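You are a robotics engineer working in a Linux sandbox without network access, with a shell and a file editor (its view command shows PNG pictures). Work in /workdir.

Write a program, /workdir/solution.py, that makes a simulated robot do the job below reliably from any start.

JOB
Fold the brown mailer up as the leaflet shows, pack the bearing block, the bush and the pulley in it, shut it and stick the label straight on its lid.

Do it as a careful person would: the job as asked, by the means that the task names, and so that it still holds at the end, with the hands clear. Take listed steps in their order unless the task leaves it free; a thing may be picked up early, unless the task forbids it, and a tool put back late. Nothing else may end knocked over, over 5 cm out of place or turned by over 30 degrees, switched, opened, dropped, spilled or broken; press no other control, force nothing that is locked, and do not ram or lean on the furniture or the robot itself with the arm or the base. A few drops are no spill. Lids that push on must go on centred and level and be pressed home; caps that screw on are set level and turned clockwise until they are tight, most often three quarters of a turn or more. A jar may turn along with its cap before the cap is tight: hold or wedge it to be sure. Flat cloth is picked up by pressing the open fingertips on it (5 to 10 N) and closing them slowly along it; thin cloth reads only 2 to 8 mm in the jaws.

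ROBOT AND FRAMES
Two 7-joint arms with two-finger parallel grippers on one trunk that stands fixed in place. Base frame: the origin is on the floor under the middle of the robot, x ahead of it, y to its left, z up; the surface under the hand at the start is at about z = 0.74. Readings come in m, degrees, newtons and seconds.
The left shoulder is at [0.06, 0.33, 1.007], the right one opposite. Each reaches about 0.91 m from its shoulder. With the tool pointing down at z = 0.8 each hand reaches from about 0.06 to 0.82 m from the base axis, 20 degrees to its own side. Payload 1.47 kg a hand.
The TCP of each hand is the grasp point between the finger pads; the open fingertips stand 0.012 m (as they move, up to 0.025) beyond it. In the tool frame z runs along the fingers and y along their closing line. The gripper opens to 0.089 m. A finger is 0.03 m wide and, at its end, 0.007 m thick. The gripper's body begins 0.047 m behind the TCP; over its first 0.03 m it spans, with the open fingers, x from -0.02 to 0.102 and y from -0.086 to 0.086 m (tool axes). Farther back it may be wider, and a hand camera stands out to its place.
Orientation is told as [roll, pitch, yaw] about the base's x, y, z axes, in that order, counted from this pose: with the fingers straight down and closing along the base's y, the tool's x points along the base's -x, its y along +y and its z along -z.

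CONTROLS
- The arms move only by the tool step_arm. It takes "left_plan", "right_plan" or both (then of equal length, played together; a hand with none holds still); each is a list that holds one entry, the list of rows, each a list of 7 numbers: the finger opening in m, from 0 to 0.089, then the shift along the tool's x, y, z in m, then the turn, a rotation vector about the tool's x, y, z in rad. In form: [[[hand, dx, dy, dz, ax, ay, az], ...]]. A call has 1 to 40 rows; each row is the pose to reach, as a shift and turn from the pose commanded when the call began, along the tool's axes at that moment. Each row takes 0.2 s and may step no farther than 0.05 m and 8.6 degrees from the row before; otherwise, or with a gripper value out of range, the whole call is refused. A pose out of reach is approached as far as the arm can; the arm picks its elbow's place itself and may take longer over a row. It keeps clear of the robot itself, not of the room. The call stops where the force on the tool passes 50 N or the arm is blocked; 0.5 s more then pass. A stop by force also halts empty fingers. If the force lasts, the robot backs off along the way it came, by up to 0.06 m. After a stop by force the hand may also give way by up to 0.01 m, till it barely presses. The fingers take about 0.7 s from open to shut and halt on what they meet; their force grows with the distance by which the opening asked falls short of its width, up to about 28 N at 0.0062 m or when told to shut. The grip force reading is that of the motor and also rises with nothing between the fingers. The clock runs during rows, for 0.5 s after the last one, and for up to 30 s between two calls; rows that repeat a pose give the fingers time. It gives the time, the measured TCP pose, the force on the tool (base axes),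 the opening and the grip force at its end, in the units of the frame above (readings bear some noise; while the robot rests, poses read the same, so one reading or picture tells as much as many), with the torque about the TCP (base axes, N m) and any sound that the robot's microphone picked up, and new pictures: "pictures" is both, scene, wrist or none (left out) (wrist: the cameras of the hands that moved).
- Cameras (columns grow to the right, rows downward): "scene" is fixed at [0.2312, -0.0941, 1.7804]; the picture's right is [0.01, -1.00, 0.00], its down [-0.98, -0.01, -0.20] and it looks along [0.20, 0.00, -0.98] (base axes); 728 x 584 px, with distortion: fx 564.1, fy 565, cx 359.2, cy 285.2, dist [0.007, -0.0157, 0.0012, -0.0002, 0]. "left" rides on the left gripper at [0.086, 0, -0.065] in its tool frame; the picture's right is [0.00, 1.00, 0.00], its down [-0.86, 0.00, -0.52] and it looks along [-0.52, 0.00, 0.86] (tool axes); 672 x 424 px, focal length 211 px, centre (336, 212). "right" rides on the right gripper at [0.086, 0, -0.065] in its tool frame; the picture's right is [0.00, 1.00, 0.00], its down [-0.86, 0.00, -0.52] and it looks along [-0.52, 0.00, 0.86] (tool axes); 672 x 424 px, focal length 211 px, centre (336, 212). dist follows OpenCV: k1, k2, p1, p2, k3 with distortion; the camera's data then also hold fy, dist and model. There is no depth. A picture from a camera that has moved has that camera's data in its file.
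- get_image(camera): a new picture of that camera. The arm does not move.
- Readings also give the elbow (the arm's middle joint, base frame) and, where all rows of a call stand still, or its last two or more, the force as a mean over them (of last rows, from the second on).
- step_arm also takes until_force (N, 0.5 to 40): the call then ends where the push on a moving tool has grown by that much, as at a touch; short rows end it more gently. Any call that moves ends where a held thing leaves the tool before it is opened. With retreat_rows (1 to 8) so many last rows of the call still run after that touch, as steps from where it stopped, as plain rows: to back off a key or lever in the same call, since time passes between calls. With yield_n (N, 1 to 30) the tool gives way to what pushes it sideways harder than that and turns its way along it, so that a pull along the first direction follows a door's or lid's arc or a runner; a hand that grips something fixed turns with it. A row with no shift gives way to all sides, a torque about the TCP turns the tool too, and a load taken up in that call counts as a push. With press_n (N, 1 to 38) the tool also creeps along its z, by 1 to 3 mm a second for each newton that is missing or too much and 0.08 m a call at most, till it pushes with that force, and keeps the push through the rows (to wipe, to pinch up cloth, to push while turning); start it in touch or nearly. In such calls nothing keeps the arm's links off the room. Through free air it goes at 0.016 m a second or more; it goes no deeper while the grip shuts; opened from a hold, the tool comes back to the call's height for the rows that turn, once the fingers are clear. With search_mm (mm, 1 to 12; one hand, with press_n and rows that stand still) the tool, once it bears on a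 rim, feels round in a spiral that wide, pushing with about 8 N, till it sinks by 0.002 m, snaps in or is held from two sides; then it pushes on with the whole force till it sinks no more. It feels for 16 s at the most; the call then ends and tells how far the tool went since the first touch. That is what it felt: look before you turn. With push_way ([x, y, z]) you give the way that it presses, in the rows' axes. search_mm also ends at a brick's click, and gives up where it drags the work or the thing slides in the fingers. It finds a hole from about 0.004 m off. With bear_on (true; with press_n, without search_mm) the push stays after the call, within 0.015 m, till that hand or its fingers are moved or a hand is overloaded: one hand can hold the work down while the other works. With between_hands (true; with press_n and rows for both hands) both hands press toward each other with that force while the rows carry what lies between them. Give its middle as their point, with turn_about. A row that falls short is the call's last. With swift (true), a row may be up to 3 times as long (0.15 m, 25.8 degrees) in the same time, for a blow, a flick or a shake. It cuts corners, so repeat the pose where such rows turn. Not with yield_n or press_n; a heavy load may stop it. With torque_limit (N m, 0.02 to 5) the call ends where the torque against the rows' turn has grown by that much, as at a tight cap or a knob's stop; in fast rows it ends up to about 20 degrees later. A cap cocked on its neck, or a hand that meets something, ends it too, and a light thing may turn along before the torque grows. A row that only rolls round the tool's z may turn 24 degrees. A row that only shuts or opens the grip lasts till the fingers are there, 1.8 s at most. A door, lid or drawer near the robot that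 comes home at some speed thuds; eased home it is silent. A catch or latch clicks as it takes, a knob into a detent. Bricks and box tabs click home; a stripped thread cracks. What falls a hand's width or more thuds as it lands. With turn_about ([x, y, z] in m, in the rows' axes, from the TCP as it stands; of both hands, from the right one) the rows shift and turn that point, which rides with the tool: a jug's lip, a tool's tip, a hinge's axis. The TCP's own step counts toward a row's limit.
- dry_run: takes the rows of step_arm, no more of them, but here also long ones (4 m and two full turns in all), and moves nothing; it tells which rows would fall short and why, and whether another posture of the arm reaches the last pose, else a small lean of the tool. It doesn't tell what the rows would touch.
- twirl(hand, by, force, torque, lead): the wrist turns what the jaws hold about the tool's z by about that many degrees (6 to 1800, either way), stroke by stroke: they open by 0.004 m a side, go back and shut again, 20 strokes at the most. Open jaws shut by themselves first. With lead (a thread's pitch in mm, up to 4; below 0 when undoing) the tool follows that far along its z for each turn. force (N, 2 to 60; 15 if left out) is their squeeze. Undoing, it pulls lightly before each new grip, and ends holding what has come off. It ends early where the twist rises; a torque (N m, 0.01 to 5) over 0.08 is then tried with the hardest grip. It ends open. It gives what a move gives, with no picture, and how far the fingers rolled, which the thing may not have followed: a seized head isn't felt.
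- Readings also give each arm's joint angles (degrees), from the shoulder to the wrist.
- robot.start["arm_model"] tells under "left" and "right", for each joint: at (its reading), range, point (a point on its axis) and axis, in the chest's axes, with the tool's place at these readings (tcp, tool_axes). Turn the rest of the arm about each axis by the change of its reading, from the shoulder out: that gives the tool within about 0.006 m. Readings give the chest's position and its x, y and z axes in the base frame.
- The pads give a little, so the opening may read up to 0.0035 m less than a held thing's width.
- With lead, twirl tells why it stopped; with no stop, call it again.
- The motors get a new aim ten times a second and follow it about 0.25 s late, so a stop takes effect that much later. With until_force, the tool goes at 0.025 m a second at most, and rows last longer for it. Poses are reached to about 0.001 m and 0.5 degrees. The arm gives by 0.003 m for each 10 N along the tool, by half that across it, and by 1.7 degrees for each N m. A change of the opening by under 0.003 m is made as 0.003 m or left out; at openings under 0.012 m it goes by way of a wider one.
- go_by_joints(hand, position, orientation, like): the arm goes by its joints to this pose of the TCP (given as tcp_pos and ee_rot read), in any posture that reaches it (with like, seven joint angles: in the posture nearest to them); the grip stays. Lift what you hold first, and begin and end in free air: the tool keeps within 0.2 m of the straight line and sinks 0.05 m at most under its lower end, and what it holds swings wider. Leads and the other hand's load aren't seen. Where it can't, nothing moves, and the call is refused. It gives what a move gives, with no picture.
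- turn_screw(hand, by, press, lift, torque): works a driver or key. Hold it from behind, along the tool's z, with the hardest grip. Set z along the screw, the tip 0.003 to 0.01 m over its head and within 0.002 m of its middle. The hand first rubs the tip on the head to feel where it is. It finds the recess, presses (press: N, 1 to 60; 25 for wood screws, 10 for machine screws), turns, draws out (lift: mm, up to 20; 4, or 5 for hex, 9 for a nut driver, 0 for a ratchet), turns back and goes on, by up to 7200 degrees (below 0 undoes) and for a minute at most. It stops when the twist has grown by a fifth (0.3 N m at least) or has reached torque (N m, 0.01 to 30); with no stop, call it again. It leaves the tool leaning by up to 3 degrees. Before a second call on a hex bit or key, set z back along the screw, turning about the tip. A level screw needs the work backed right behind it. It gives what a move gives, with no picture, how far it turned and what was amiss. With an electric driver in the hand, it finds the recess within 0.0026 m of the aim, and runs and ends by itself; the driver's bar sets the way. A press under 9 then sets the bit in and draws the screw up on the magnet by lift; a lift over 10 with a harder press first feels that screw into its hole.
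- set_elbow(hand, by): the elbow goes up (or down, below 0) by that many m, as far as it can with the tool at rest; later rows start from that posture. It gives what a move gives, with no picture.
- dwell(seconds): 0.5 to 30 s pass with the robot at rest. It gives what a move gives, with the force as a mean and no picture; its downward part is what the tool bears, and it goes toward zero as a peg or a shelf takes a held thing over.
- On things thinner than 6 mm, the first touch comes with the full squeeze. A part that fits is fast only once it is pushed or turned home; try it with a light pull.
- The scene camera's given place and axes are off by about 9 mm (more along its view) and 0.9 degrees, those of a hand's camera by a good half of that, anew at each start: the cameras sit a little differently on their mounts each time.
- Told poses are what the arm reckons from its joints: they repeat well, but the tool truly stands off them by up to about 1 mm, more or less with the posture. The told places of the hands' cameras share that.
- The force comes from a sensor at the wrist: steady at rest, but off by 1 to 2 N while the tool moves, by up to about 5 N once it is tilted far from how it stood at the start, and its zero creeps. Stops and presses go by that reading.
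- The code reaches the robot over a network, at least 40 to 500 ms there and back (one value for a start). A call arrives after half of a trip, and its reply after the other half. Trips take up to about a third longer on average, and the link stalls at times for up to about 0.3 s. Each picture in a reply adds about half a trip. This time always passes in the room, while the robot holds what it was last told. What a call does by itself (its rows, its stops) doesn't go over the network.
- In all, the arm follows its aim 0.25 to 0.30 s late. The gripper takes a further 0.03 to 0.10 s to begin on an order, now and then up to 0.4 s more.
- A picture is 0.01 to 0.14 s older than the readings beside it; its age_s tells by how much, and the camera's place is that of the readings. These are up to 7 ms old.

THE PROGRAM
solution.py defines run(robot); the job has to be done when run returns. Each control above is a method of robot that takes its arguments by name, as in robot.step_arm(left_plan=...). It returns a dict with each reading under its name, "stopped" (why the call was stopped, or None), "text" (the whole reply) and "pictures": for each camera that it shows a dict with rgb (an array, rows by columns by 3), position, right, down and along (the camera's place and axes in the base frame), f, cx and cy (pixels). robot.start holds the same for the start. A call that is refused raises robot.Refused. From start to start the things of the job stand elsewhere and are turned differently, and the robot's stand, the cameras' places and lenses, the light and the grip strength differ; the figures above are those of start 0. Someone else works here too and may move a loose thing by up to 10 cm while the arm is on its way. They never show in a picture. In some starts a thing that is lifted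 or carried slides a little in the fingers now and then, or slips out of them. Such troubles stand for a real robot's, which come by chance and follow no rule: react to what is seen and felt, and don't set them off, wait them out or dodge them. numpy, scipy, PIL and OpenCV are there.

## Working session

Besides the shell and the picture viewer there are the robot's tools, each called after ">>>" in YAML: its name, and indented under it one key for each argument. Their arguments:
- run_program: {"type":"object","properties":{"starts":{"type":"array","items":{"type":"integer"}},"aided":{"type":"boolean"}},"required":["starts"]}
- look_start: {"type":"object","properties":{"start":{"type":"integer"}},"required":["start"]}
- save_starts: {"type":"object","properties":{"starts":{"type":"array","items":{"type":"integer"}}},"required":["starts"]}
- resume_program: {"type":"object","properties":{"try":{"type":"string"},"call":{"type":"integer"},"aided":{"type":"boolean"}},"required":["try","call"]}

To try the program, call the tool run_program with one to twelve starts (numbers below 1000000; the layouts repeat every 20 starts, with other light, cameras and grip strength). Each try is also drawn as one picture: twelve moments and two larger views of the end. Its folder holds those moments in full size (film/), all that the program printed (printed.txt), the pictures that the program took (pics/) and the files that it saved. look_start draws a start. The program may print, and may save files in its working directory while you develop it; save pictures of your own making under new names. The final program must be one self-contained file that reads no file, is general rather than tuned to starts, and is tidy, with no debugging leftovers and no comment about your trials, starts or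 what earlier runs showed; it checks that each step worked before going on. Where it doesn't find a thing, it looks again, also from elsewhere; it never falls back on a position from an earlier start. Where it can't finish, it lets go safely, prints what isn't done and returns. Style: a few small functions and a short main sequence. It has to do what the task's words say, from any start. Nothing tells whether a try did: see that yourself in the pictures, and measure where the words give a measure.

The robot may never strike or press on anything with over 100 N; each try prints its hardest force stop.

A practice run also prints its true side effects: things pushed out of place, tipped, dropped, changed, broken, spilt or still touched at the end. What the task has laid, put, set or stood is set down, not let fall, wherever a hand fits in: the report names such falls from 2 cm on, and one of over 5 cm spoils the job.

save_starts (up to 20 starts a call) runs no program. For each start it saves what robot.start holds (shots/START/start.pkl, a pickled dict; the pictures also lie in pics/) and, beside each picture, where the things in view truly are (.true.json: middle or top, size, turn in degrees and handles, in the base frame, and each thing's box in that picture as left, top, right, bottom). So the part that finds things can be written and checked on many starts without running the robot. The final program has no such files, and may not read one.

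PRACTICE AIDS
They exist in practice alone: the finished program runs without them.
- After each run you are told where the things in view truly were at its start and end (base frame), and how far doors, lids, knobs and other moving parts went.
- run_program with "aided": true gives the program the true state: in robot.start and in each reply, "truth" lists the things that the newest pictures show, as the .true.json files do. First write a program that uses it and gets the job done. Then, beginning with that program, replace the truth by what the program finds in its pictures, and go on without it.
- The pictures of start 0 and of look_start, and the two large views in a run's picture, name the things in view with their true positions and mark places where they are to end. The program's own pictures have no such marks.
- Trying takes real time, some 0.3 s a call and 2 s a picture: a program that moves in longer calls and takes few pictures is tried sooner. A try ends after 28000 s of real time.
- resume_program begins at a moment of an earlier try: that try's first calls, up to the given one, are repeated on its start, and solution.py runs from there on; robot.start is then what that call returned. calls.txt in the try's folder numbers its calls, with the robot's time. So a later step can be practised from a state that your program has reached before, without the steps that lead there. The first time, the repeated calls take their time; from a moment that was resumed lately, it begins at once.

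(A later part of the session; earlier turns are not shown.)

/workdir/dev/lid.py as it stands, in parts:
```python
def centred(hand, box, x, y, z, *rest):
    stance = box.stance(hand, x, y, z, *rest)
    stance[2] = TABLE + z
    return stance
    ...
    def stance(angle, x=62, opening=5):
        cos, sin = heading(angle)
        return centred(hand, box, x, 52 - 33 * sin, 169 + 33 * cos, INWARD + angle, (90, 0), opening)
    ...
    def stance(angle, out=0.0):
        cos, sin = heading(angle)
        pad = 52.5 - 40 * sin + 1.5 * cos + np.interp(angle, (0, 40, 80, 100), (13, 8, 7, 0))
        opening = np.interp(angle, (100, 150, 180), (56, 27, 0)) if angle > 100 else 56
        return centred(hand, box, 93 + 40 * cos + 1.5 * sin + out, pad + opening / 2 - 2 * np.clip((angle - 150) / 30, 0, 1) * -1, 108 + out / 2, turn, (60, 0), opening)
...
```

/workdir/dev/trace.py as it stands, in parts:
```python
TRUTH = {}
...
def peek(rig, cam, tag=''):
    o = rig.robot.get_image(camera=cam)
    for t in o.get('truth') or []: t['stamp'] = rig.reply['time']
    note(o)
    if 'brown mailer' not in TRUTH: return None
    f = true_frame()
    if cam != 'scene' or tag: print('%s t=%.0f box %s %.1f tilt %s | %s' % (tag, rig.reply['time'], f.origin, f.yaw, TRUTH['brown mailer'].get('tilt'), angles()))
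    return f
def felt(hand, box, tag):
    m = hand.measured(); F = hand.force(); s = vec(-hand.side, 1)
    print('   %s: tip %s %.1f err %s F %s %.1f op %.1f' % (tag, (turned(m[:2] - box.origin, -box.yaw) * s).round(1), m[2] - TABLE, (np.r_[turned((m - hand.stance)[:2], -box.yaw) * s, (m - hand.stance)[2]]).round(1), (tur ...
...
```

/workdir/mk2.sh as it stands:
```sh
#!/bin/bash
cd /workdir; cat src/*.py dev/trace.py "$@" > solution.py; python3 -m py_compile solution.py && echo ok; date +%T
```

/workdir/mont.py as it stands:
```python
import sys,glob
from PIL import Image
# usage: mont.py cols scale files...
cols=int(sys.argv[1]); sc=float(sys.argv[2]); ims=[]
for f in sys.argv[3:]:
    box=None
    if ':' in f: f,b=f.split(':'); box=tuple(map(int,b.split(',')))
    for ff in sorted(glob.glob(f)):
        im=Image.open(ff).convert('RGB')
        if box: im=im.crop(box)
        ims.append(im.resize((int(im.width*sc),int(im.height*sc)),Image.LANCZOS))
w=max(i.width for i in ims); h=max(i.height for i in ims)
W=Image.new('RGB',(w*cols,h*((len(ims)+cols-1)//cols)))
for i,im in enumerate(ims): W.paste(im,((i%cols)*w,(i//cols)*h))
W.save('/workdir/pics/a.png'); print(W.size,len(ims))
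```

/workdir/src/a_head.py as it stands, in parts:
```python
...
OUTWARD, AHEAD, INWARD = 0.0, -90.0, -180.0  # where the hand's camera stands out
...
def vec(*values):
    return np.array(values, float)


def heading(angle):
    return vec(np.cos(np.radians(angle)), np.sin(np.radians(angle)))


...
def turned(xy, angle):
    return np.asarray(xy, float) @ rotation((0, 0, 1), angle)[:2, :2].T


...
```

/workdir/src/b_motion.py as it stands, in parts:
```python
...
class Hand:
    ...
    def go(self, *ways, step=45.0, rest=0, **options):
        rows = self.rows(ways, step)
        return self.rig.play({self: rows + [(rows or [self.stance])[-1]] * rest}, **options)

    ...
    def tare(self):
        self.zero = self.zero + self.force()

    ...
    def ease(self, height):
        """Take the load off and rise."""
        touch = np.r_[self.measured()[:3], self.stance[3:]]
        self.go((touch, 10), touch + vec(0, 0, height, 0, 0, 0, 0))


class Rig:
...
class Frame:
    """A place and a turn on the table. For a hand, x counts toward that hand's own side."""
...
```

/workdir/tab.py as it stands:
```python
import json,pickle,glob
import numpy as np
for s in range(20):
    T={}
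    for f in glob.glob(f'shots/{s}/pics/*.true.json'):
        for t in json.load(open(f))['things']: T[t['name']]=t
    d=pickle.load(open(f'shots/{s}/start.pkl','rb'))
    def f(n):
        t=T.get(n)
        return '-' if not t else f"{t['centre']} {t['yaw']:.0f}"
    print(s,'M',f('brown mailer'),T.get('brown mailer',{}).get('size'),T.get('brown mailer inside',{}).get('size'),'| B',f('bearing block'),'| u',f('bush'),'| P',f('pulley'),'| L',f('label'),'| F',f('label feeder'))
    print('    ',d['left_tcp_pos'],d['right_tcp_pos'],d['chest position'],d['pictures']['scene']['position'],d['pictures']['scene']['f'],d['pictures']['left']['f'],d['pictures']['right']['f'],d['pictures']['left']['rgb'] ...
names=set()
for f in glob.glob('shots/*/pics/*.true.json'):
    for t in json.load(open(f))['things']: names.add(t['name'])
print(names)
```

View /workdir/pics/a.png

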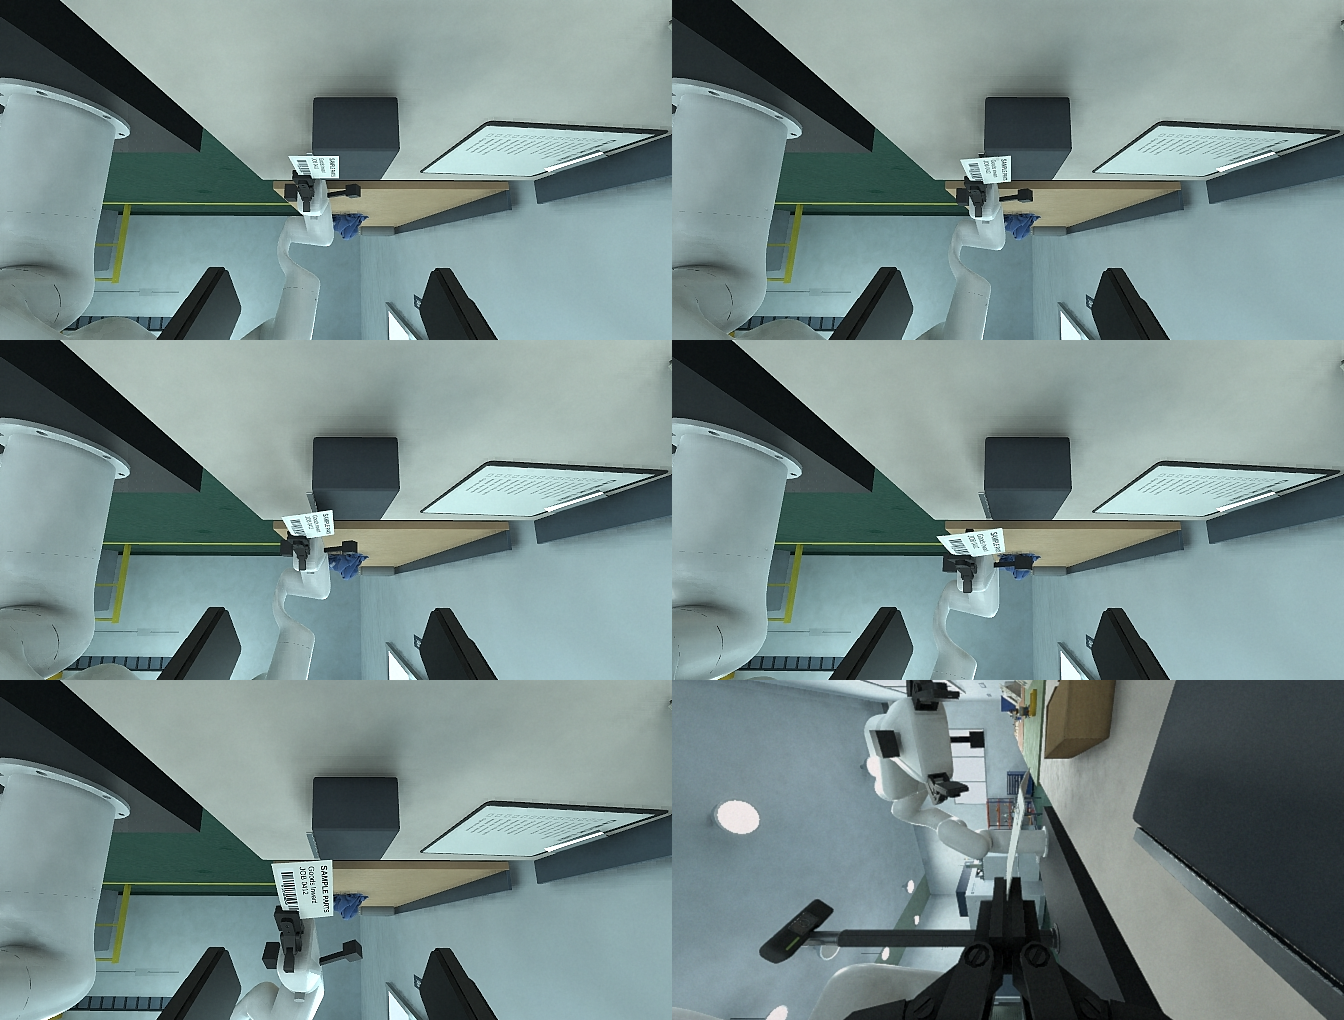

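```bash
cd /workdir && tail -2 runs/068_start16/calls.txt; cat > dev/m4.py <<'EOF'
def show(rig, cam, tag):
    peek(rig, cam, ''); t = TRUTH['label']; print(tag, turned(1000 * vec(*t['centre'][:2]) - (475, 43), -105), t['centre'][2], t['yaw'], t['tilt'], t['foot_top_z'])
def run(robot):
    rig = Rig(robot); L, R = rig.left, rig.right
    box = Frame(475, 43, 105)
    def st(x, z, op=0, lean=55): return centred(R, box, x, 27.5, z, AHEAD, (lean, 0), op)
    def arc(a): return st(*(vec(-63.5, 65.5) + 70 * heading(a)))
    L.go(box.stance(L, 120, -110, 130, AHEAD, (10, 0), 0))
    R.go(st(-11, 160), arc(50), rest=2); R.tare(); show(rig, 'left', 'above')
    for a in (40, 28, 16, 7):
        R.go(arc(a), step=4, rest=2); felt(R, box, 'arc'); show(rig, 'left', 'arc %d' % a)
    L.go(box.stance(L, 50, -5, 120, AHEAD, (10, 0), 0), box.stance(L, 50, -5, 76, AHEAD, (10, 0), 0), rest=2); L.tare()
    L.go(box.stance(L, 50, -5, 58, AHEAD, (10, 0), 0), step=3, until_force=5); felt(L, box, 'press'); show(rig, 'left', 'pressed')
    R.go(st(9, 77, 10), rest=2); felt(R, box, 'opened'); show(rig, 'left', 'opened')
    R.go(st(25, 80, 10), st(45, 85, 10), step=4, rest=2); felt(R, box, 'out'); show(rig, 'left', 'out')
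    R.go(st(100, 130, 10)); L.ease(80); show(rig, 'left', 'free')
EOF
./mk2.sh dev/side.py dev/pack.py dev/lid.py dev/m4.py
```

```text
312 557.4 s step_arm
313 557.6 s get_image
ok
10:36:40
```

>>> resume_program:
  try: "068_start16"
  call: 312
  aided: true

```text
start 16: the program ran to its end; ended at 586 s after 21 calls; force stops 0; side effects: none; picture: runs/069_start16/film.png
truly, at the start (base frame, m): brown mailer middle [0.513, 0.027, 0.741], turned 136.0 degrees; bearing block middle [0.321, 0.324, 0.748], turned 22.0 degrees; brown mailer inside top [0.51, 0.024, 0.743], turned 136.0 degrees; bush middle [0.435, 0.433, 0.748], turned 132.0 degrees; pulley middle [0.582, 0.345, 0.748], turned -136.0 degrees; label middle [0.416, -0.36, 0.815], turned -90.0 degrees; brown mailer left back ear middle [0.54, -0.116, 0.741], turned to 0.0 degrees (shut 90.0, open 0.0); brown mailer back wall middle [0.454, -0.035, 0.741], turned to -0.0 degrees (shut 90.0, open 0.0); brown mailer left lid wing middle [0.475, -0.171, 0.741], turned to 0.0 degrees (shut 90.0, open 0.0); brown mailer lid middle [0.396, -0.095, 0.741], turned to -0.0 degrees (shut 90.0, open 0.0); brown mailer left outer wall middle [0.607, -0.063, 0.741], turned to -0.0 degrees (shut 90.0, open 0.0); brown mailer left wall top middle [0.632, -0.087, 0.741], turned to 0.0 degrees (shut 90.0, open 0.0); brown mailer left inner wall middle [0.657, -0.111, 0.741], turned to 0.0 degrees (shut 90.0, open 0.0); brown mailer tuck flap middle [0.34, -0.153, 0.741], turned to -0.0 degrees (shut 90.0, open 0.0); brown mailer left front ear middle [0.657, 0.006, 0.741], turned to -0.0 degrees (shut 90.0, open 0.0); brown mailer right inner wall middle [0.369, 0.165, 0.741], turned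 to 0.0 degrees (shut 90.0, open 0.0)
truly, at the end (base frame, m): label middle [0.469, 0.057, 0.804], turned -77.0 degrees; brown mailer left wall top middle [0.499, -0.05, 0.805], turned to 87.8 degrees (shut 90.0, open 0.0); brown mailer right wall top middle [0.449, 0.133, 0.805], turned to 87.4 degrees (shut 90.0, open 0.0); brown mailer left lid wing middle [0.495, -0.042, 0.779], turned to 93.3 degrees (shut 90.0, open 0.0); brown mailer left outer wall middle [0.5, -0.054, 0.773], turned to 89.6 degrees (shut 90.0, open 0.0); brown mailer left inner wall middle [0.498, -0.047, 0.774], turned to 91.5 degrees (shut 90.0, open 0.0); brown mailer lid middle [0.474, 0.041, 0.802], turned to 91.5 degrees (shut 90.0, open 0.0); brown mailer right lid wing middle [0.451, 0.124, 0.779], turned to 93.6 degrees (shut 90.0, open 0.0); brown mailer right inner wall middle [0.45, 0.13, 0.774], turned to 92.0 degrees (shut 90.0, open 0.0); brown mailer right outer wall middle [0.448, 0.137, 0.773], turned to 89.6 degrees (shut 90.0, open 0.0); brown mailer tuck flap middle [0.524, 0.055, 0.772], turned to 88.1 degrees (shut 90.0, open 0.0); brown mailer front wall middle [0.526, 0.056, 0.773], turned to 89.3 degrees (shut 90.0, open 0.0); brown mailer back wall middle [0.422, 0.028, 0.773], turned to 91.0 degrees (shut 90.0, open 0.0); label feeder middle [0.466, -0.359, 0.777], turned -90.0 degrees; leaflet middle [0.824, 0.0, 0.873], turned -90.0 degrees
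truly, parts that move: brown mailer left back ear turns from 90 (shut) to 0 (open) degrees: 0 at the start, 0 to 0 on the way, 0 at the end; brown mailer back wall turns from 90 (shut) to 0 (open) degrees: -0 at the start, -0 to 91 on the way, 91 at the end; brown mailer left lid wing turns from 90 (shut) to 0 (open) degrees: 0 at the start, 0 to 93.3 on the way, 93.3 at the end; brown mailer lid turns from 90 (shut) to 0 (open) degrees: -0 at the start, -0 to 91.5 on the way, 91.5 at the end; brown mailer left outer wall turns from 90 (shut) to 0 (open) degrees: -0 at the start, -0 to 89.6 on the way, 89.6 at the end; brown mailer left wall top turns from 90 (shut) to 0 (open) degrees: 0 at the start, 0 to 87.8 on the way, 87.8 at the end; brown mailer left inner wall turns from 90 (shut) to 0 (open) degrees: 0 at the start, 0 to 91.5 on the way, 91.5 at the end; brown mailer tuck flap turns from 90 (shut) to 0 (open) degrees: -0 at the start, -0 to 88.3 on the way, 88.1 at the end
above [35.43  0.86] 0.84 -74.0 43 [0.808, 0.871]
   arc: tip [-10.4  28.8] 111.5 err [-0.5  1.3  1. ] F [0.3 0.1] 0.3 op 0.3
arc 40 [28.15  0.74] 0.833 -74.0 41 [0.802, 0.863]
   arc: tip [-2.4 28. ] 99.4 err [-0.7  0.5  1. ] F [ 0.3 -0. ] 0.3 op 0.3
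arc 28 [23.77 -0.16] 0.827 -75.0 31 [0.802, 0.851]
   arc: tip [ 2.9 28.6] 85.4 err [-0.9  1.1  0.6] F [ 0.2 -0.1] 0.4 op 0.3
arc 16 [21.58 -0.61] 0.82 -76.0 20 [0.802, 0.837]
   arc: tip [ 5.6 28.7] 74.3 err [-0.4  1.2  0.2] F [ 0.2 -0.2] 0.3 op 0.3
arc 7 [20.61 -0.35] 0.814 -76.0 4 [0.802, 0.826]
   press: tip [49.4 -4.7] 64.8 err [0. 0. 0.] F [0.7 0.8] 2.0 op 0.0
pressed [19.65 -0.09] 0.814 -76.0 8 [0.802, 0.826]
   opened: tip [ 8.5 28.8] 77.3 err [-0.5  1.3  0.3] F [ 0.7 -0.3] 0.2 op 9.9
opened [16.04  1.91] 0.817 -76.0 19 [0.802, 0.832]
   out: tip [44.2 28.2] 85.5 err [-0.8  0.7  0.5] F [ 0.5 -0.1] 0.1 op 9.9
out [15.08  2.17] 0.804 -77.0 2 [0.802, 0.806]
  posture t=586 left [-52, -3, 79, 130, 16, 45, 32]
free [15.08  2.17] 0.804 -77.0 2 [0.802, 0.806]
```

```bash
cd /workdir && python3 mont.py 3 1.0 'runs/069_start16/pics/*left.png:220,60,672,424'
```

```text
(1356, 1092) 9
```

View /workdir/pics/a.png

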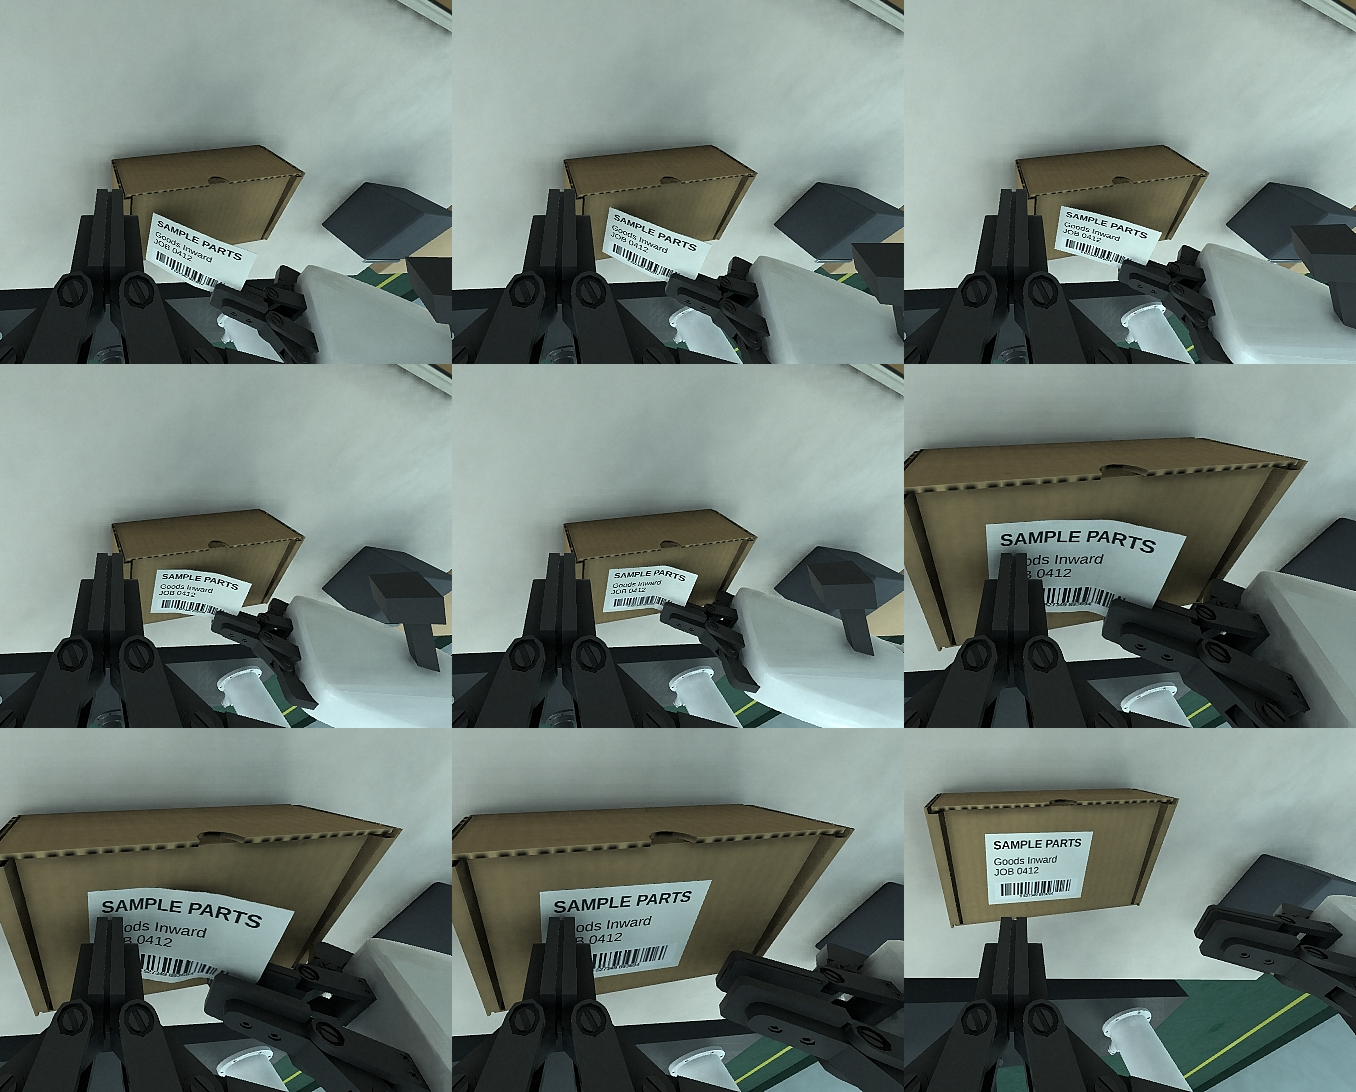

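```bash
cd /workdir && python3 mont.py 4 0.5 'shots/?/pics/000_left.png' 'shots/1?/pics/000_left.png' && python3 tab.py | cut -c1-220
```

```text
(1344, 1060) 20
0 M [0.572, -0.072, 0.741] 42 [0.196, 0.108, 0.003] [0.152, 0.081] | B [0.329, 0.185, 0.748] -83 | u [0.418, 0.24, 0.748] 10 | P [0.518, 0.296, 0.748] -79 | L [0.547, -0.437, 0.815] -103 | F [0.596, -0.449, 0.777] -103
     [0.4623, 0.2267, 1.0712] [0.5604, -0.2459, 0.9844] [0.0, -0.0001, 1.0072] [ 0.2312 -0.0941  1.7804] 564.1 211.1 211.1 (424, 672, 3) [[0.074, 0.038, 0.016], [0.042, 0.042, 0.016], [0.05, 0.05, 0.016], [0.09, 0.066, 0
1 M [0.484, -0.053, 0.741] 29 [0.196, 0.108, 0.003] [0.152, 0.081] | B [0.358, 0.299, 0.748] 106 | u [0.582, 0.371, 0.748] 116 | P [0.556, 0.282, 0.748] 98 | L [0.542, -0.422, 0.815] -76 | F -
     [0.4788, 0.2226, 1.0075] [0.4499, -0.1068, 1.002] [0.0002, -0.0002, 1.0069] [ 0.0661 -0.6715  1.4554] 792.1 211.1 211.1 (424, 672, 3) [[0.074, 0.038, 0.016], [0.042, 0.042, 0.016], [0.05, 0.05, 0.016], [0.09, 0.066,
2 M [0.572, 0.009, 0.741] 157 [0.196, 0.108, 0.003] [0.152, 0.081] | B [0.687, 0.416, 0.748] 42 | u [0.48, 0.245, 0.748] -42 | P [0.708, 0.242, 0.748] -138 | L [0.603, -0.288, 0.815] -111 | F -
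     [0.3846, 0.2576, 1.0647] [0.38, -0.0954, 1.0842] [0.0, 0.0, 1.007] [ 0.1192 -0.8703  1.6122] 792.1 211.1 211.1 (424, 672, 3) [[0.074, 0.038, 0.016], [0.042, 0.042, 0.016], [0.05, 0.05, 0.016], [0.09, 0.066, 0.0]]
3 M [0.386, -0.068, 0.741] -94 [0.196, 0.108, 0.003] [0.152, 0.081] | B [0.295, 0.192, 0.748] 160 | u [0.443, 0.233, 0.748] -167 | P [0.587, 0.106, 0.748] 22 | L [0.448, -0.363, 0.815] -109 | F -
     [0.429, 0.1735, 1.0247] [0.4214, -0.1917, 1.0479] [0.0002, 0.0002, 1.0069] [ 0.1344 -1.0661  1.5936] 792.1 211.1 211.1 (424, 672, 3) [[0.074, 0.038, 0.016], [0.042, 0.042, 0.016], [0.05, 0.05, 0.016], [0.09, 0.066, 
4 M [0.404, 0.135, 0.741] -104 [0.196, 0.108, 0.003] [0.152, 0.081] | B [0.618, 0.259, 0.748] -12 | u [0.514, 0.471, 0.748] -173 | P [0.353, 0.366, 0.748] 162 | L [0.559, -0.231, 0.815] -73 | F [0.607, -0.217, 0.777] -73
     [0.4307, 0.4745, 1.0681] [0.4622, -0.0252, 0.9788] [-0.0001, 0.0, 1.007] [0.3738 0.874  1.4163] 550.8 211.1 211.1 (424, 672, 3) [[0.074, 0.038, 0.016], [0.042, 0.042, 0.016], [0.05, 0.05, 0.016], [0.09, 0.066, 0.0]]
5 M [0.485, -0.012, 0.741] -73 [0.196, 0.108, 0.003] [0.152, 0.081] | B [0.387, 0.309, 0.748] -117 | u [0.554, 0.287, 0.748] 137 | P [0.643, 0.234, 0.748] -88 | L [0.573, -0.361, 0.815] -52 | F [0.612, -0.33, 0.777] -52
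     [0.4372, 0.305, 1.0473] [0.621, -0.2037, 0.9829] [0.0001, -0.0001, 1.0072] [ 0.3442 -0.804   1.4105] 792.1 211.1 211.1 (424, 672, 3) [[0.074, 0.038, 0.016], [0.042, 0.042, 0.016], [0.05, 0.05, 0.016], [0.09, 0.066, 
6 M [0.453, 0.035, 0.741] -140 [0.196, 0.108, 0.003] [0.152, 0.081] | B [0.381, 0.26, 0.748] -55 | u [0.471, 0.285, 0.748] -31 | P [0.623, 0.231, 0.748] 140 | L [0.443, -0.448, 0.815] -106 | F -
     [0.3783, 0.2665, 1.0803] [0.4532, -0.0942, 1.0412] [0.0001, -0.0001, 1.007] [0.3673 0.5715 1.5539] 586.8 211.1 211.1 (424, 672, 3) [[0.074, 0.038, 0.016], [0.042, 0.042, 0.016], [0.05, 0.05, 0.016], [0.09, 0.066, 0.
7 M [0.413, 0.143, 0.741] -58 [0.196, 0.108, 0.003] [0.152, 0.081] | B [0.47, 0.55, 0.748] -89 | u [0.34, 0.579, 0.748] -97 | P [0.451, 0.467, 0.748] 1 | L [0.407, -0.296, 0.815] -68 | F -
     [0.4456, 0.4595, 1.0601] [0.4626, 0.0145, 1.0805] [-0.0002, 0.0, 1.0071] [ 0.257  -0.0556  1.8401] 688.5 211.1 211.1 (424, 672, 3) [[0.074, 0.038, 0.016], [0.042, 0.042, 0.016], [0.05, 0.05, 0.016], [0.09, 0.066, 0.
8 M [0.448, -0.14, 0.741] -103 [0.196, 0.108, 0.003] [0.152, 0.081] | B [0.615, 0.338, 0.748] 77 | u [0.685, 0.202, 0.748] -19 | P [0.569, 0.095, 0.748] -25 | L [0.522, -0.477, 0.815] -80 | F [0.571, -0.468, 0.777] -80
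     [0.4214, 0.1918, 1.0822] [0.5043, -0.3204, 0.9995] [-0.0, -0.0, 1.007] [0.3734 0.7172 1.3848] 600.7 211.1 211.1 (424, 672, 3) [[0.074, 0.038, 0.016], [0.042, 0.042, 0.016], [0.05, 0.05, 0.016], [0.09, 0.066, 0.0]]
9 M [0.481, -0.018, 0.741] 7 [0.196, 0.108, 0.003] [0.152, 0.081] | B [0.335, 0.265, 0.748] -49 | u [0.349, 0.419, 0.748] -90 | P [0.576, 0.288, 0.748] -41 | L [0.31, -0.226, 0.815] -118 | F [0.354, -0.25, 0.777] -118
     [0.365, 0.2837, 1.0799] [0.499, -0.0704, 1.0435] [0.0001, -0.0001, 1.0069] [0.3275 1.075  1.6564] 792.1 211.1 211.1 (424, 672, 3) [[0.074, 0.038, 0.016], [0.042, 0.042, 0.016], [0.05, 0.05, 0.016], [0.09, 0.066, 0.0
10 M [0.51, -0.021, 0.741] -50 [0.196, 0.108, 0.003] [0.152, 0.081] | B [0.502, 0.297, 0.748] 163 | u [0.575, 0.398, 0.748] 177 | P [0.629, 0.259, 0.748] 34 | L [0.432, -0.435, 0.815] -96 | F -
     [0.399, 0.2346, 1.0573] [0.4822, -0.092, 1.0044] [-0.0001, 0.0001, 1.0069] [ 0.1232 -0.6504  1.4868] 706.5 211.1 211.1 (424, 672, 3) [[0.074, 0.038, 0.016], [0.042, 0.042, 0.016], [0.05, 0.05, 0.016], [0.09, 0.066, 
11 M [0.422, 0.001, 0.741] -145 [0.196, 0.108, 0.003] [0.152, 0.081] | B [0.544, 0.201, 0.748] 149 | u [0.281, 0.262, 0.748] -123 | P [0.616, 0.336, 0.748] -85 | L [0.469, -0.401, 0.815] -66 | F -
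     [0.4072, 0.2198, 1.0319] [0.3835, -0.0799, 1.066] [0.0002, 0.0001, 1.0071] [ 0.2069 -0.957   1.7847] 792.1 211.1 211.1 (424, 672, 3) [[0.074, 0.038, 0.016], [0.042, 0.042, 0.016], [0.05, 0.05, 0.016], [0.09, 0.066, 
12 M [0.482, -0.031, 0.741] -120 [0.196, 0.108, 0.003] [0.152, 0.081] | B [0.622, 0.339, 0.748] 115 | u [0.578, 0.216, 0.748] 62 | P [0.433, 0.304, 0.748] -125 | L [0.448, -0.394, 0.815] -55 | F -
     [0.406, 0.2216, 1.0531] [0.4478, -0.1137, 1.0534] [0.0003, 0.0, 1.007] [ 0.1913 -0.632   1.5584] 707.6 211.1 211.1 (424, 672, 3) [[0.074, 0.038, 0.016], [0.042, 0.042, 0.016], [0.05, 0.05, 0.016], [0.09, 0.066, 0.0]
13 M [0.539, 0.003, 0.741] 87 [0.196, 0.108, 0.003] [0.152, 0.081] | B [0.393, 0.309, 0.748] 70 | u [0.334, 0.391, 0.748] 81 | P [0.44, 0.409, 0.748] 122 | L [0.331, -0.193, 0.815] -116 | F -
     [0.4434, 0.2974, 1.0441] [0.4633, -0.0082, 1.0702] [0.0001, -0.0001, 1.0069] [ 0.4063 -0.6831  1.4855] 587.0 211.1 211.1 (424, 672, 3) [[0.074, 0.038, 0.016], [0.042, 0.042, 0.016], [0.05, 0.05, 0.016], [0.09, 0.066
14 M [0.552, 0.094, 0.741] -175 [0.196, 0.108, 0.003] [0.152, 0.081] | B [0.454, 0.525, 0.748] 24 | u [0.461, 0.366, 0.748] -88 | P [0.339, 0.305, 0.748] 75 | L [0.389, -0.309, 0.815] -108 | F -
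     [0.3838, 0.3491, 1.0859] [0.5105, -0.0614, 1.0313] [0.0001, 0.0001, 1.0071] [0.0966 1.0226 1.7743] 730.7 211.1 211.1 (424, 672, 3) [[0.074, 0.038, 0.016], [0.042, 0.042, 0.016], [0.05, 0.05, 0.016], [0.09, 0.066, 0.
15 M [0.573, 0.14, 0.741] -176 [0.196, 0.108, 0.003] [0.152, 0.081] | B [0.442, 0.297, 0.748] 139 | u [0.389, 0.485, 0.748] -39 | P [0.536, 0.415, 0.748] -47 | L [0.417, -0.259, 0.815] -124 | F -
     [0.4619, 0.413, 0.9772] [0.4621, -0.0251, 1.0578] [0.0, 0.0, 1.0069] [ 0.1606 -0.5872  1.4683] 718.2 211.1 211.1 (424, 672, 3) [[0.074, 0.038, 0.016], [0.042, 0.042, 0.016], [0.05, 0.05, 0.016], [0.09, 0.066, 0.0]]
16 M [0.513, 0.027, 0.741] 136 [0.196, 0.108, 0.003] [0.152, 0.081] | B [0.321, 0.324, 0.748] 22 | u [0.435, 0.433, 0.748] 132 | P [0.582, 0.345, 0.748] -136 | L [0.416, -0.36, 0.815] -90 | F -
     [0.3787, 0.2668, 1.0851] [0.5011, -0.0952, 1.0475] [-0.0, 0.0, 1.0072] [ 0.2759 -0.6273  1.5332] 704.4 211.1 211.1 (424, 672, 3) [[0.074, 0.038, 0.016], [0.042, 0.042, 0.016], [0.05, 0.05, 0.016], [0.09, 0.066, 0.0]
17 M [0.473, 0.022, 0.741] -86 [0.196, 0.108, 0.003] [0.152, 0.081] | B [0.496, 0.302, 0.748] 92 | u [0.608, 0.188, 0.748] 167 | P [0.346, 0.29, 0.748] -176 | L [0.515, -0.321, 0.815] -123 | F -
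     [0.3993, 0.234, 1.0563] [0.494, -0.0844, 1.0636] [-0.0001, 0.0, 1.0072] [ 0.1852 -0.747   1.3848] 697.4 211.1 211.1 (424, 672, 3) [[0.074, 0.038, 0.016], [0.042, 0.042, 0.016], [0.05, 0.05, 0.016], [0.09, 0.066, 0.0
18 M [0.49, -0.035, 0.741] -7 [0.196, 0.108, 0.003] [0.152, 0.081] | B [0.387, 0.312, 0.748] -57 | u [0.37, 0.204, 0.748] 98 | P [0.563, 0.298, 0.748] 87 | L [0.507, -0.349, 0.815] -120 | F -
     [0.4526, 0.2914, 1.0043] [0.4296, -0.1722, 1.0497] [-0.0001, -0.0, 1.0071] [ 0.2786 -0.815   1.3595] 723.9 211.1 211.1 (424, 672, 3) [[0.074, 0.038, 0.016], [0.042, 0.042, 0.016], [0.05, 0.05, 0.016], [0.09, 0.066, 
19 M [0.647, -0.042, 0.741] 120 [0.196, 0.108, 0.003] [0.152, 0.081] | B [0.566, 0.269, 0.748] 114 | u [0.539, 0.378, 0.748] 115 | P [0.692, 0.225, 0.748] -62 | L [0.595, -0.381, 0.815] -84 | F -
     [0.4139, 0.2071, 1.0404] [0.4499, -0.1089, 1.015] [-0.0001, -0.0001, 1.007] [0.3263 0.983  1.6355] 764.2 211.1 211.1 (424, 672, 3) [[0.074, 0.038, 0.016], [0.042, 0.042, 0.016], [0.05, 0.05, 0.016], [0.09, 0.066, 0.
{'pulley', 'brown mailer right lid wing', 'brown mailer right front ear', 'brown mailer lid', 'brown mailer left lid wing', 'bush', 'brown mailer left outer wall', 'brown mailer tuck flap', 'bearing block', 'label feeder
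```

View /workdir/pics/a.png

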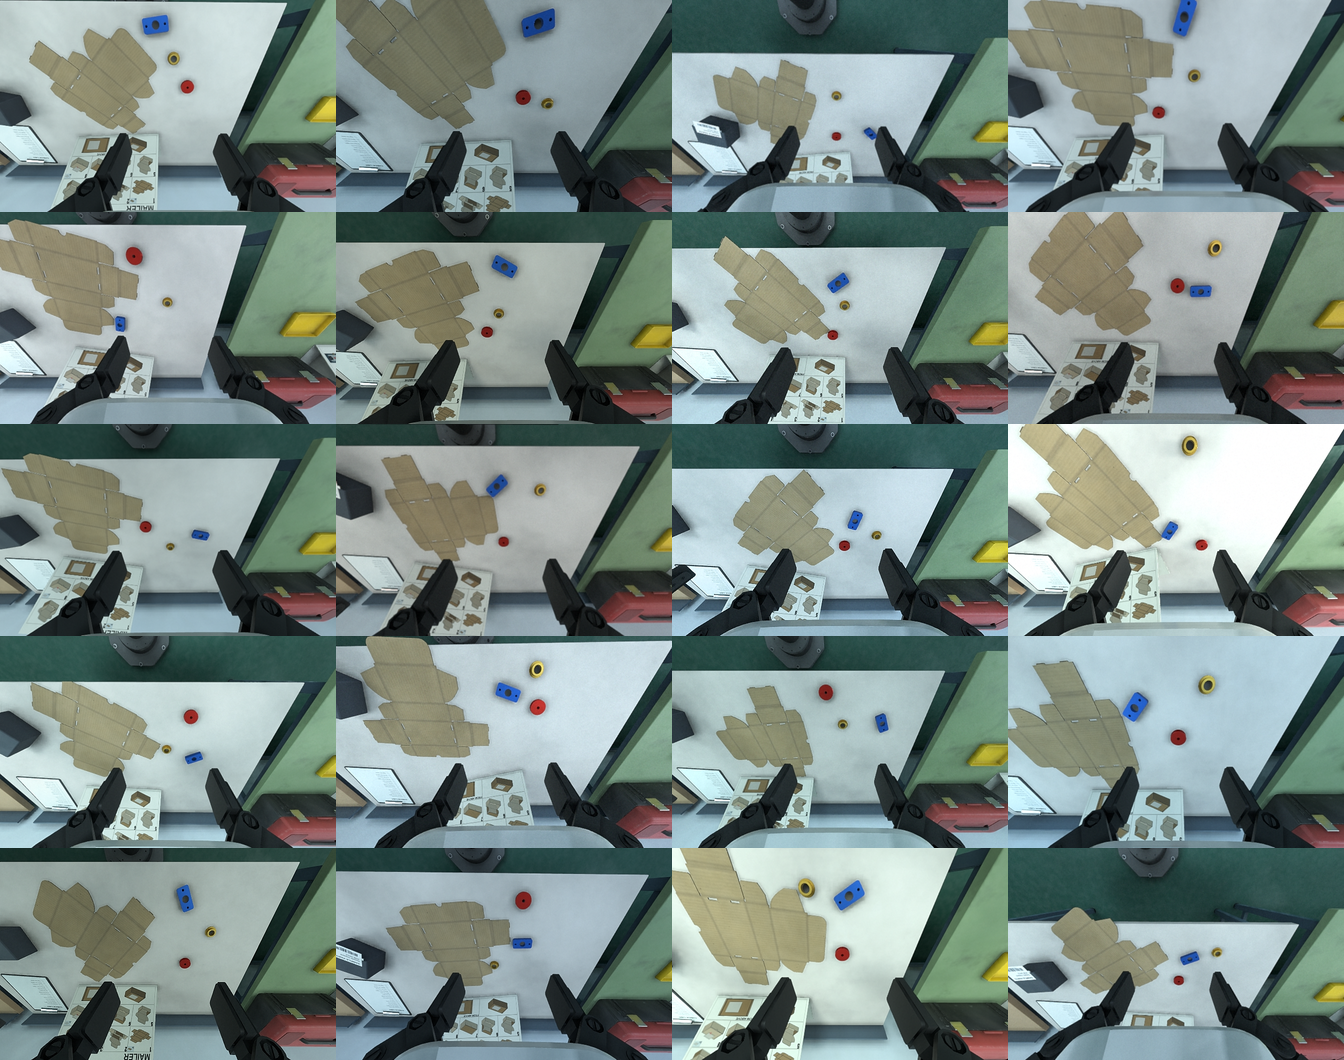

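```bash
cd /workdir && python3 - <<'EOF'
import cv2, numpy as np, pickle
out=[]
for s in (0,2,4,7,8,9,13,14,15,19,3,17):
    d=pickle.load(open(f'shots/{s}/start.pkl','rb'))
    if s==0: print(d['pictures']['left'].keys())
    xs,ys=np.meshgrid(np.arange(1000,100,-3.5),np.arange(900,-800,-3.5),indexing='ij')
    ims=[]
    for c in ('left','right'):
        k=d['pictures'][c]
        P=np.stack([xs,ys,740+0*xs],-1)/1000-k['position']
        w=P@np.array(k['along']); u=k['cx']+k['f']*(P@np.array(k['right']))/w; v=k['cy']+k['f']*(P@np.array(k['down']))/w
        ims.append(cv2.remap(k['rgb'][...,::-1].copy(),u.astype('f4'),v.astype('f4'),cv2.INTER_LINEAR))
    a=np.maximum(*ims)
    for y in range(-800,900,200): cv2.line(a,(int((900-y)/3.5),0),(int((900-y)/3.5),300),(0,0,255) if y else (255,0,0))
    for x in range(200,1000,200): cv2.line(a,(0,int((1000-x)/3.5)),(600,int((1000-x)/3.5)),(0,0,255))
    cv2.putText(a,str(s),(5,20),0,0.7,(0,255,255),2)
    out.append(a)
cv2.imwrite('pics/a.png',np.vstack([np.hstack(out[i:i+3]) for i in range(0,12,3)]))
EOF
```

```text
dict_keys(['position', 'right', 'down', 'along', 'f', 'cx', 'cy', 'age_s', 'rgb'])
```

View /workdir/pics/a.png

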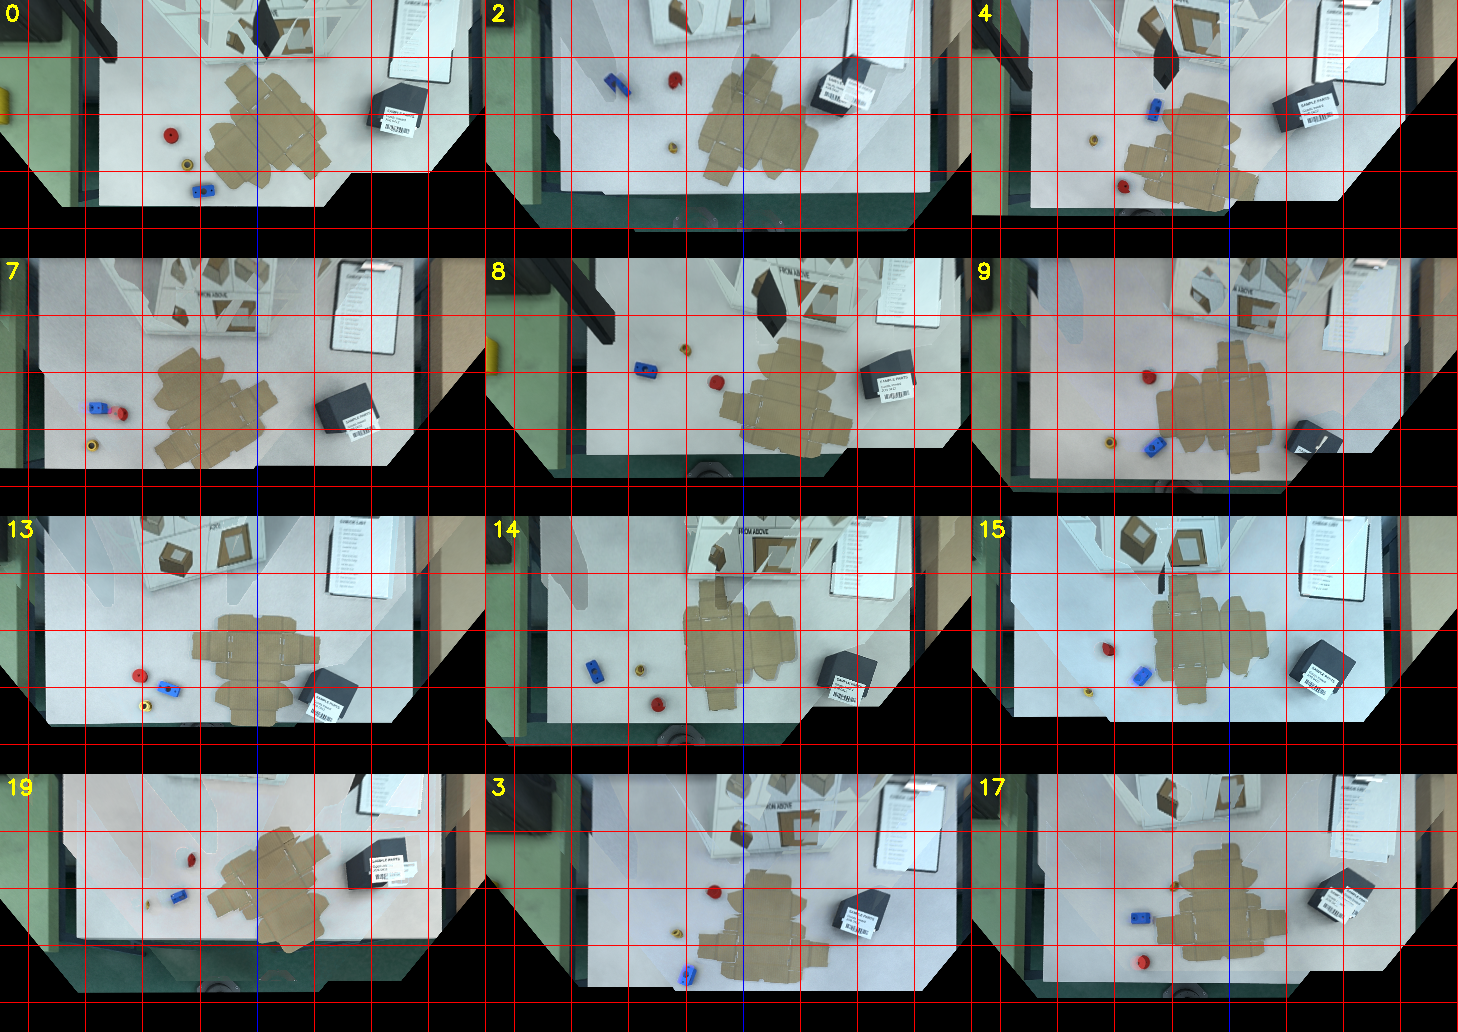

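```bash
cd /workdir && cat > t4.py <<'EOF'
import cv2, numpy as np, pickle, json
np.set_printoptions(precision=2,suppress=True,linewidth=200)
def pix(k,P):
    P=np.asarray(P)/1000-k['position']; w=P@np.array(k['along'])
    return np.stack([k['cx']+k['f']*(P@np.array(k['right']))/w,k['cy']+k['f']*(P@np.array(k['down']))/w],-1).astype('f4')
crops=[]
for s in range(20):
    d=pickle.load(open(f'shots/{s}/start.pkl','rb'))
    k=d['pictures']['left']; T={t['name']:t for c in ('left','right','scene') for t in json.load(open(f'shots/{s}/pics/000_{c}.true.json'))}
    xs,ys=np.meshgrid(np.arange(400,700,6.),np.arange(-450,500,6.))
    top=cv2.remap(k['rgb'],pix(k,np.stack([xs,ys,740+0*xs],-1)),None,cv2.INTER_LINEAR).reshape(-1,3)
    white=np.median(top[top[:,2]>=np.percentile(top[:,2],60)],0)
    im=cv2.GaussianBlur(k['rgb'].astype('f4')/white.astype('f4'),(0,0),0.8)
    L=np.log(im+0.03); rb=L[...,0]-L[...,2]; rg=L[...,0]-L[...,1]; gb=L[...,1]-L[...,2]
    def at(P): return pix(k,P).round().astype(int)
    u,v=at(1000*np.array(T['brown mailer']['centre'])); c=im[v-4:v+5,u-4:u+5].mean((0,1)); 
    u,v=at(1000*np.array(T['bush']['centre'])); b=im[v-10:v+11,u-10:u+11].reshape(-1,3); g=gb[v-10:v+11,u-10:u+11].ravel(); bb=b[g>=np.percentile(g,85)].mean(0)
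    crops.append(cv2.resize(k['rgb'][v-20:v+20,u-20:u+20,::-1],(120,120),interpolation=cv2.INTER_CUBIC))
    tb=im[...,2]>0.75
    f=lambda c:np.array([np.log((c[0]+.03)/(c[1]+.03)),np.log((c[1]+.03)/(c[2]+.03))])
    print(s,white,'card',c,f(c),'brass',bb,f(bb),'table rb',np.percentile(rb[tb],[2,50,98]))
cv2.imwrite('pics/a.png',np.vstack([np.hstack(crops[:10]),np.hstack(crops[10:])]))
im=cv2.imread('runs/064_start16/pics/279_left.png')[...,::-1].astype('f4'); w=im[60:100,280:400].mean((0,1)); print(w)
for n,(u,v) in dict(front=(220,178),floor=(290,215),back=(280,260),lid=(270,340),side=(185,240),finger=(250,310),floorgreen=(40,350),feeder=(570,270)).items():
    c=im[v-2:v+3,u-2:u+3].mean((0,1))/w; print(n,c,f(c))
EOF
python3 t4.py
```

```text
Traceback (most recent call last):
  File "/workdir/t4.py", line 9, in <module>
    k=d['pictures']['left']; T={t['name']:t for c in ('left','right','scene') for t in json.load(open(f'shots/{s}/pics/000_{c}.true.json'))}
                                ~^^^^^^^^
TypeError: string indices must be integers, not 'str'
```

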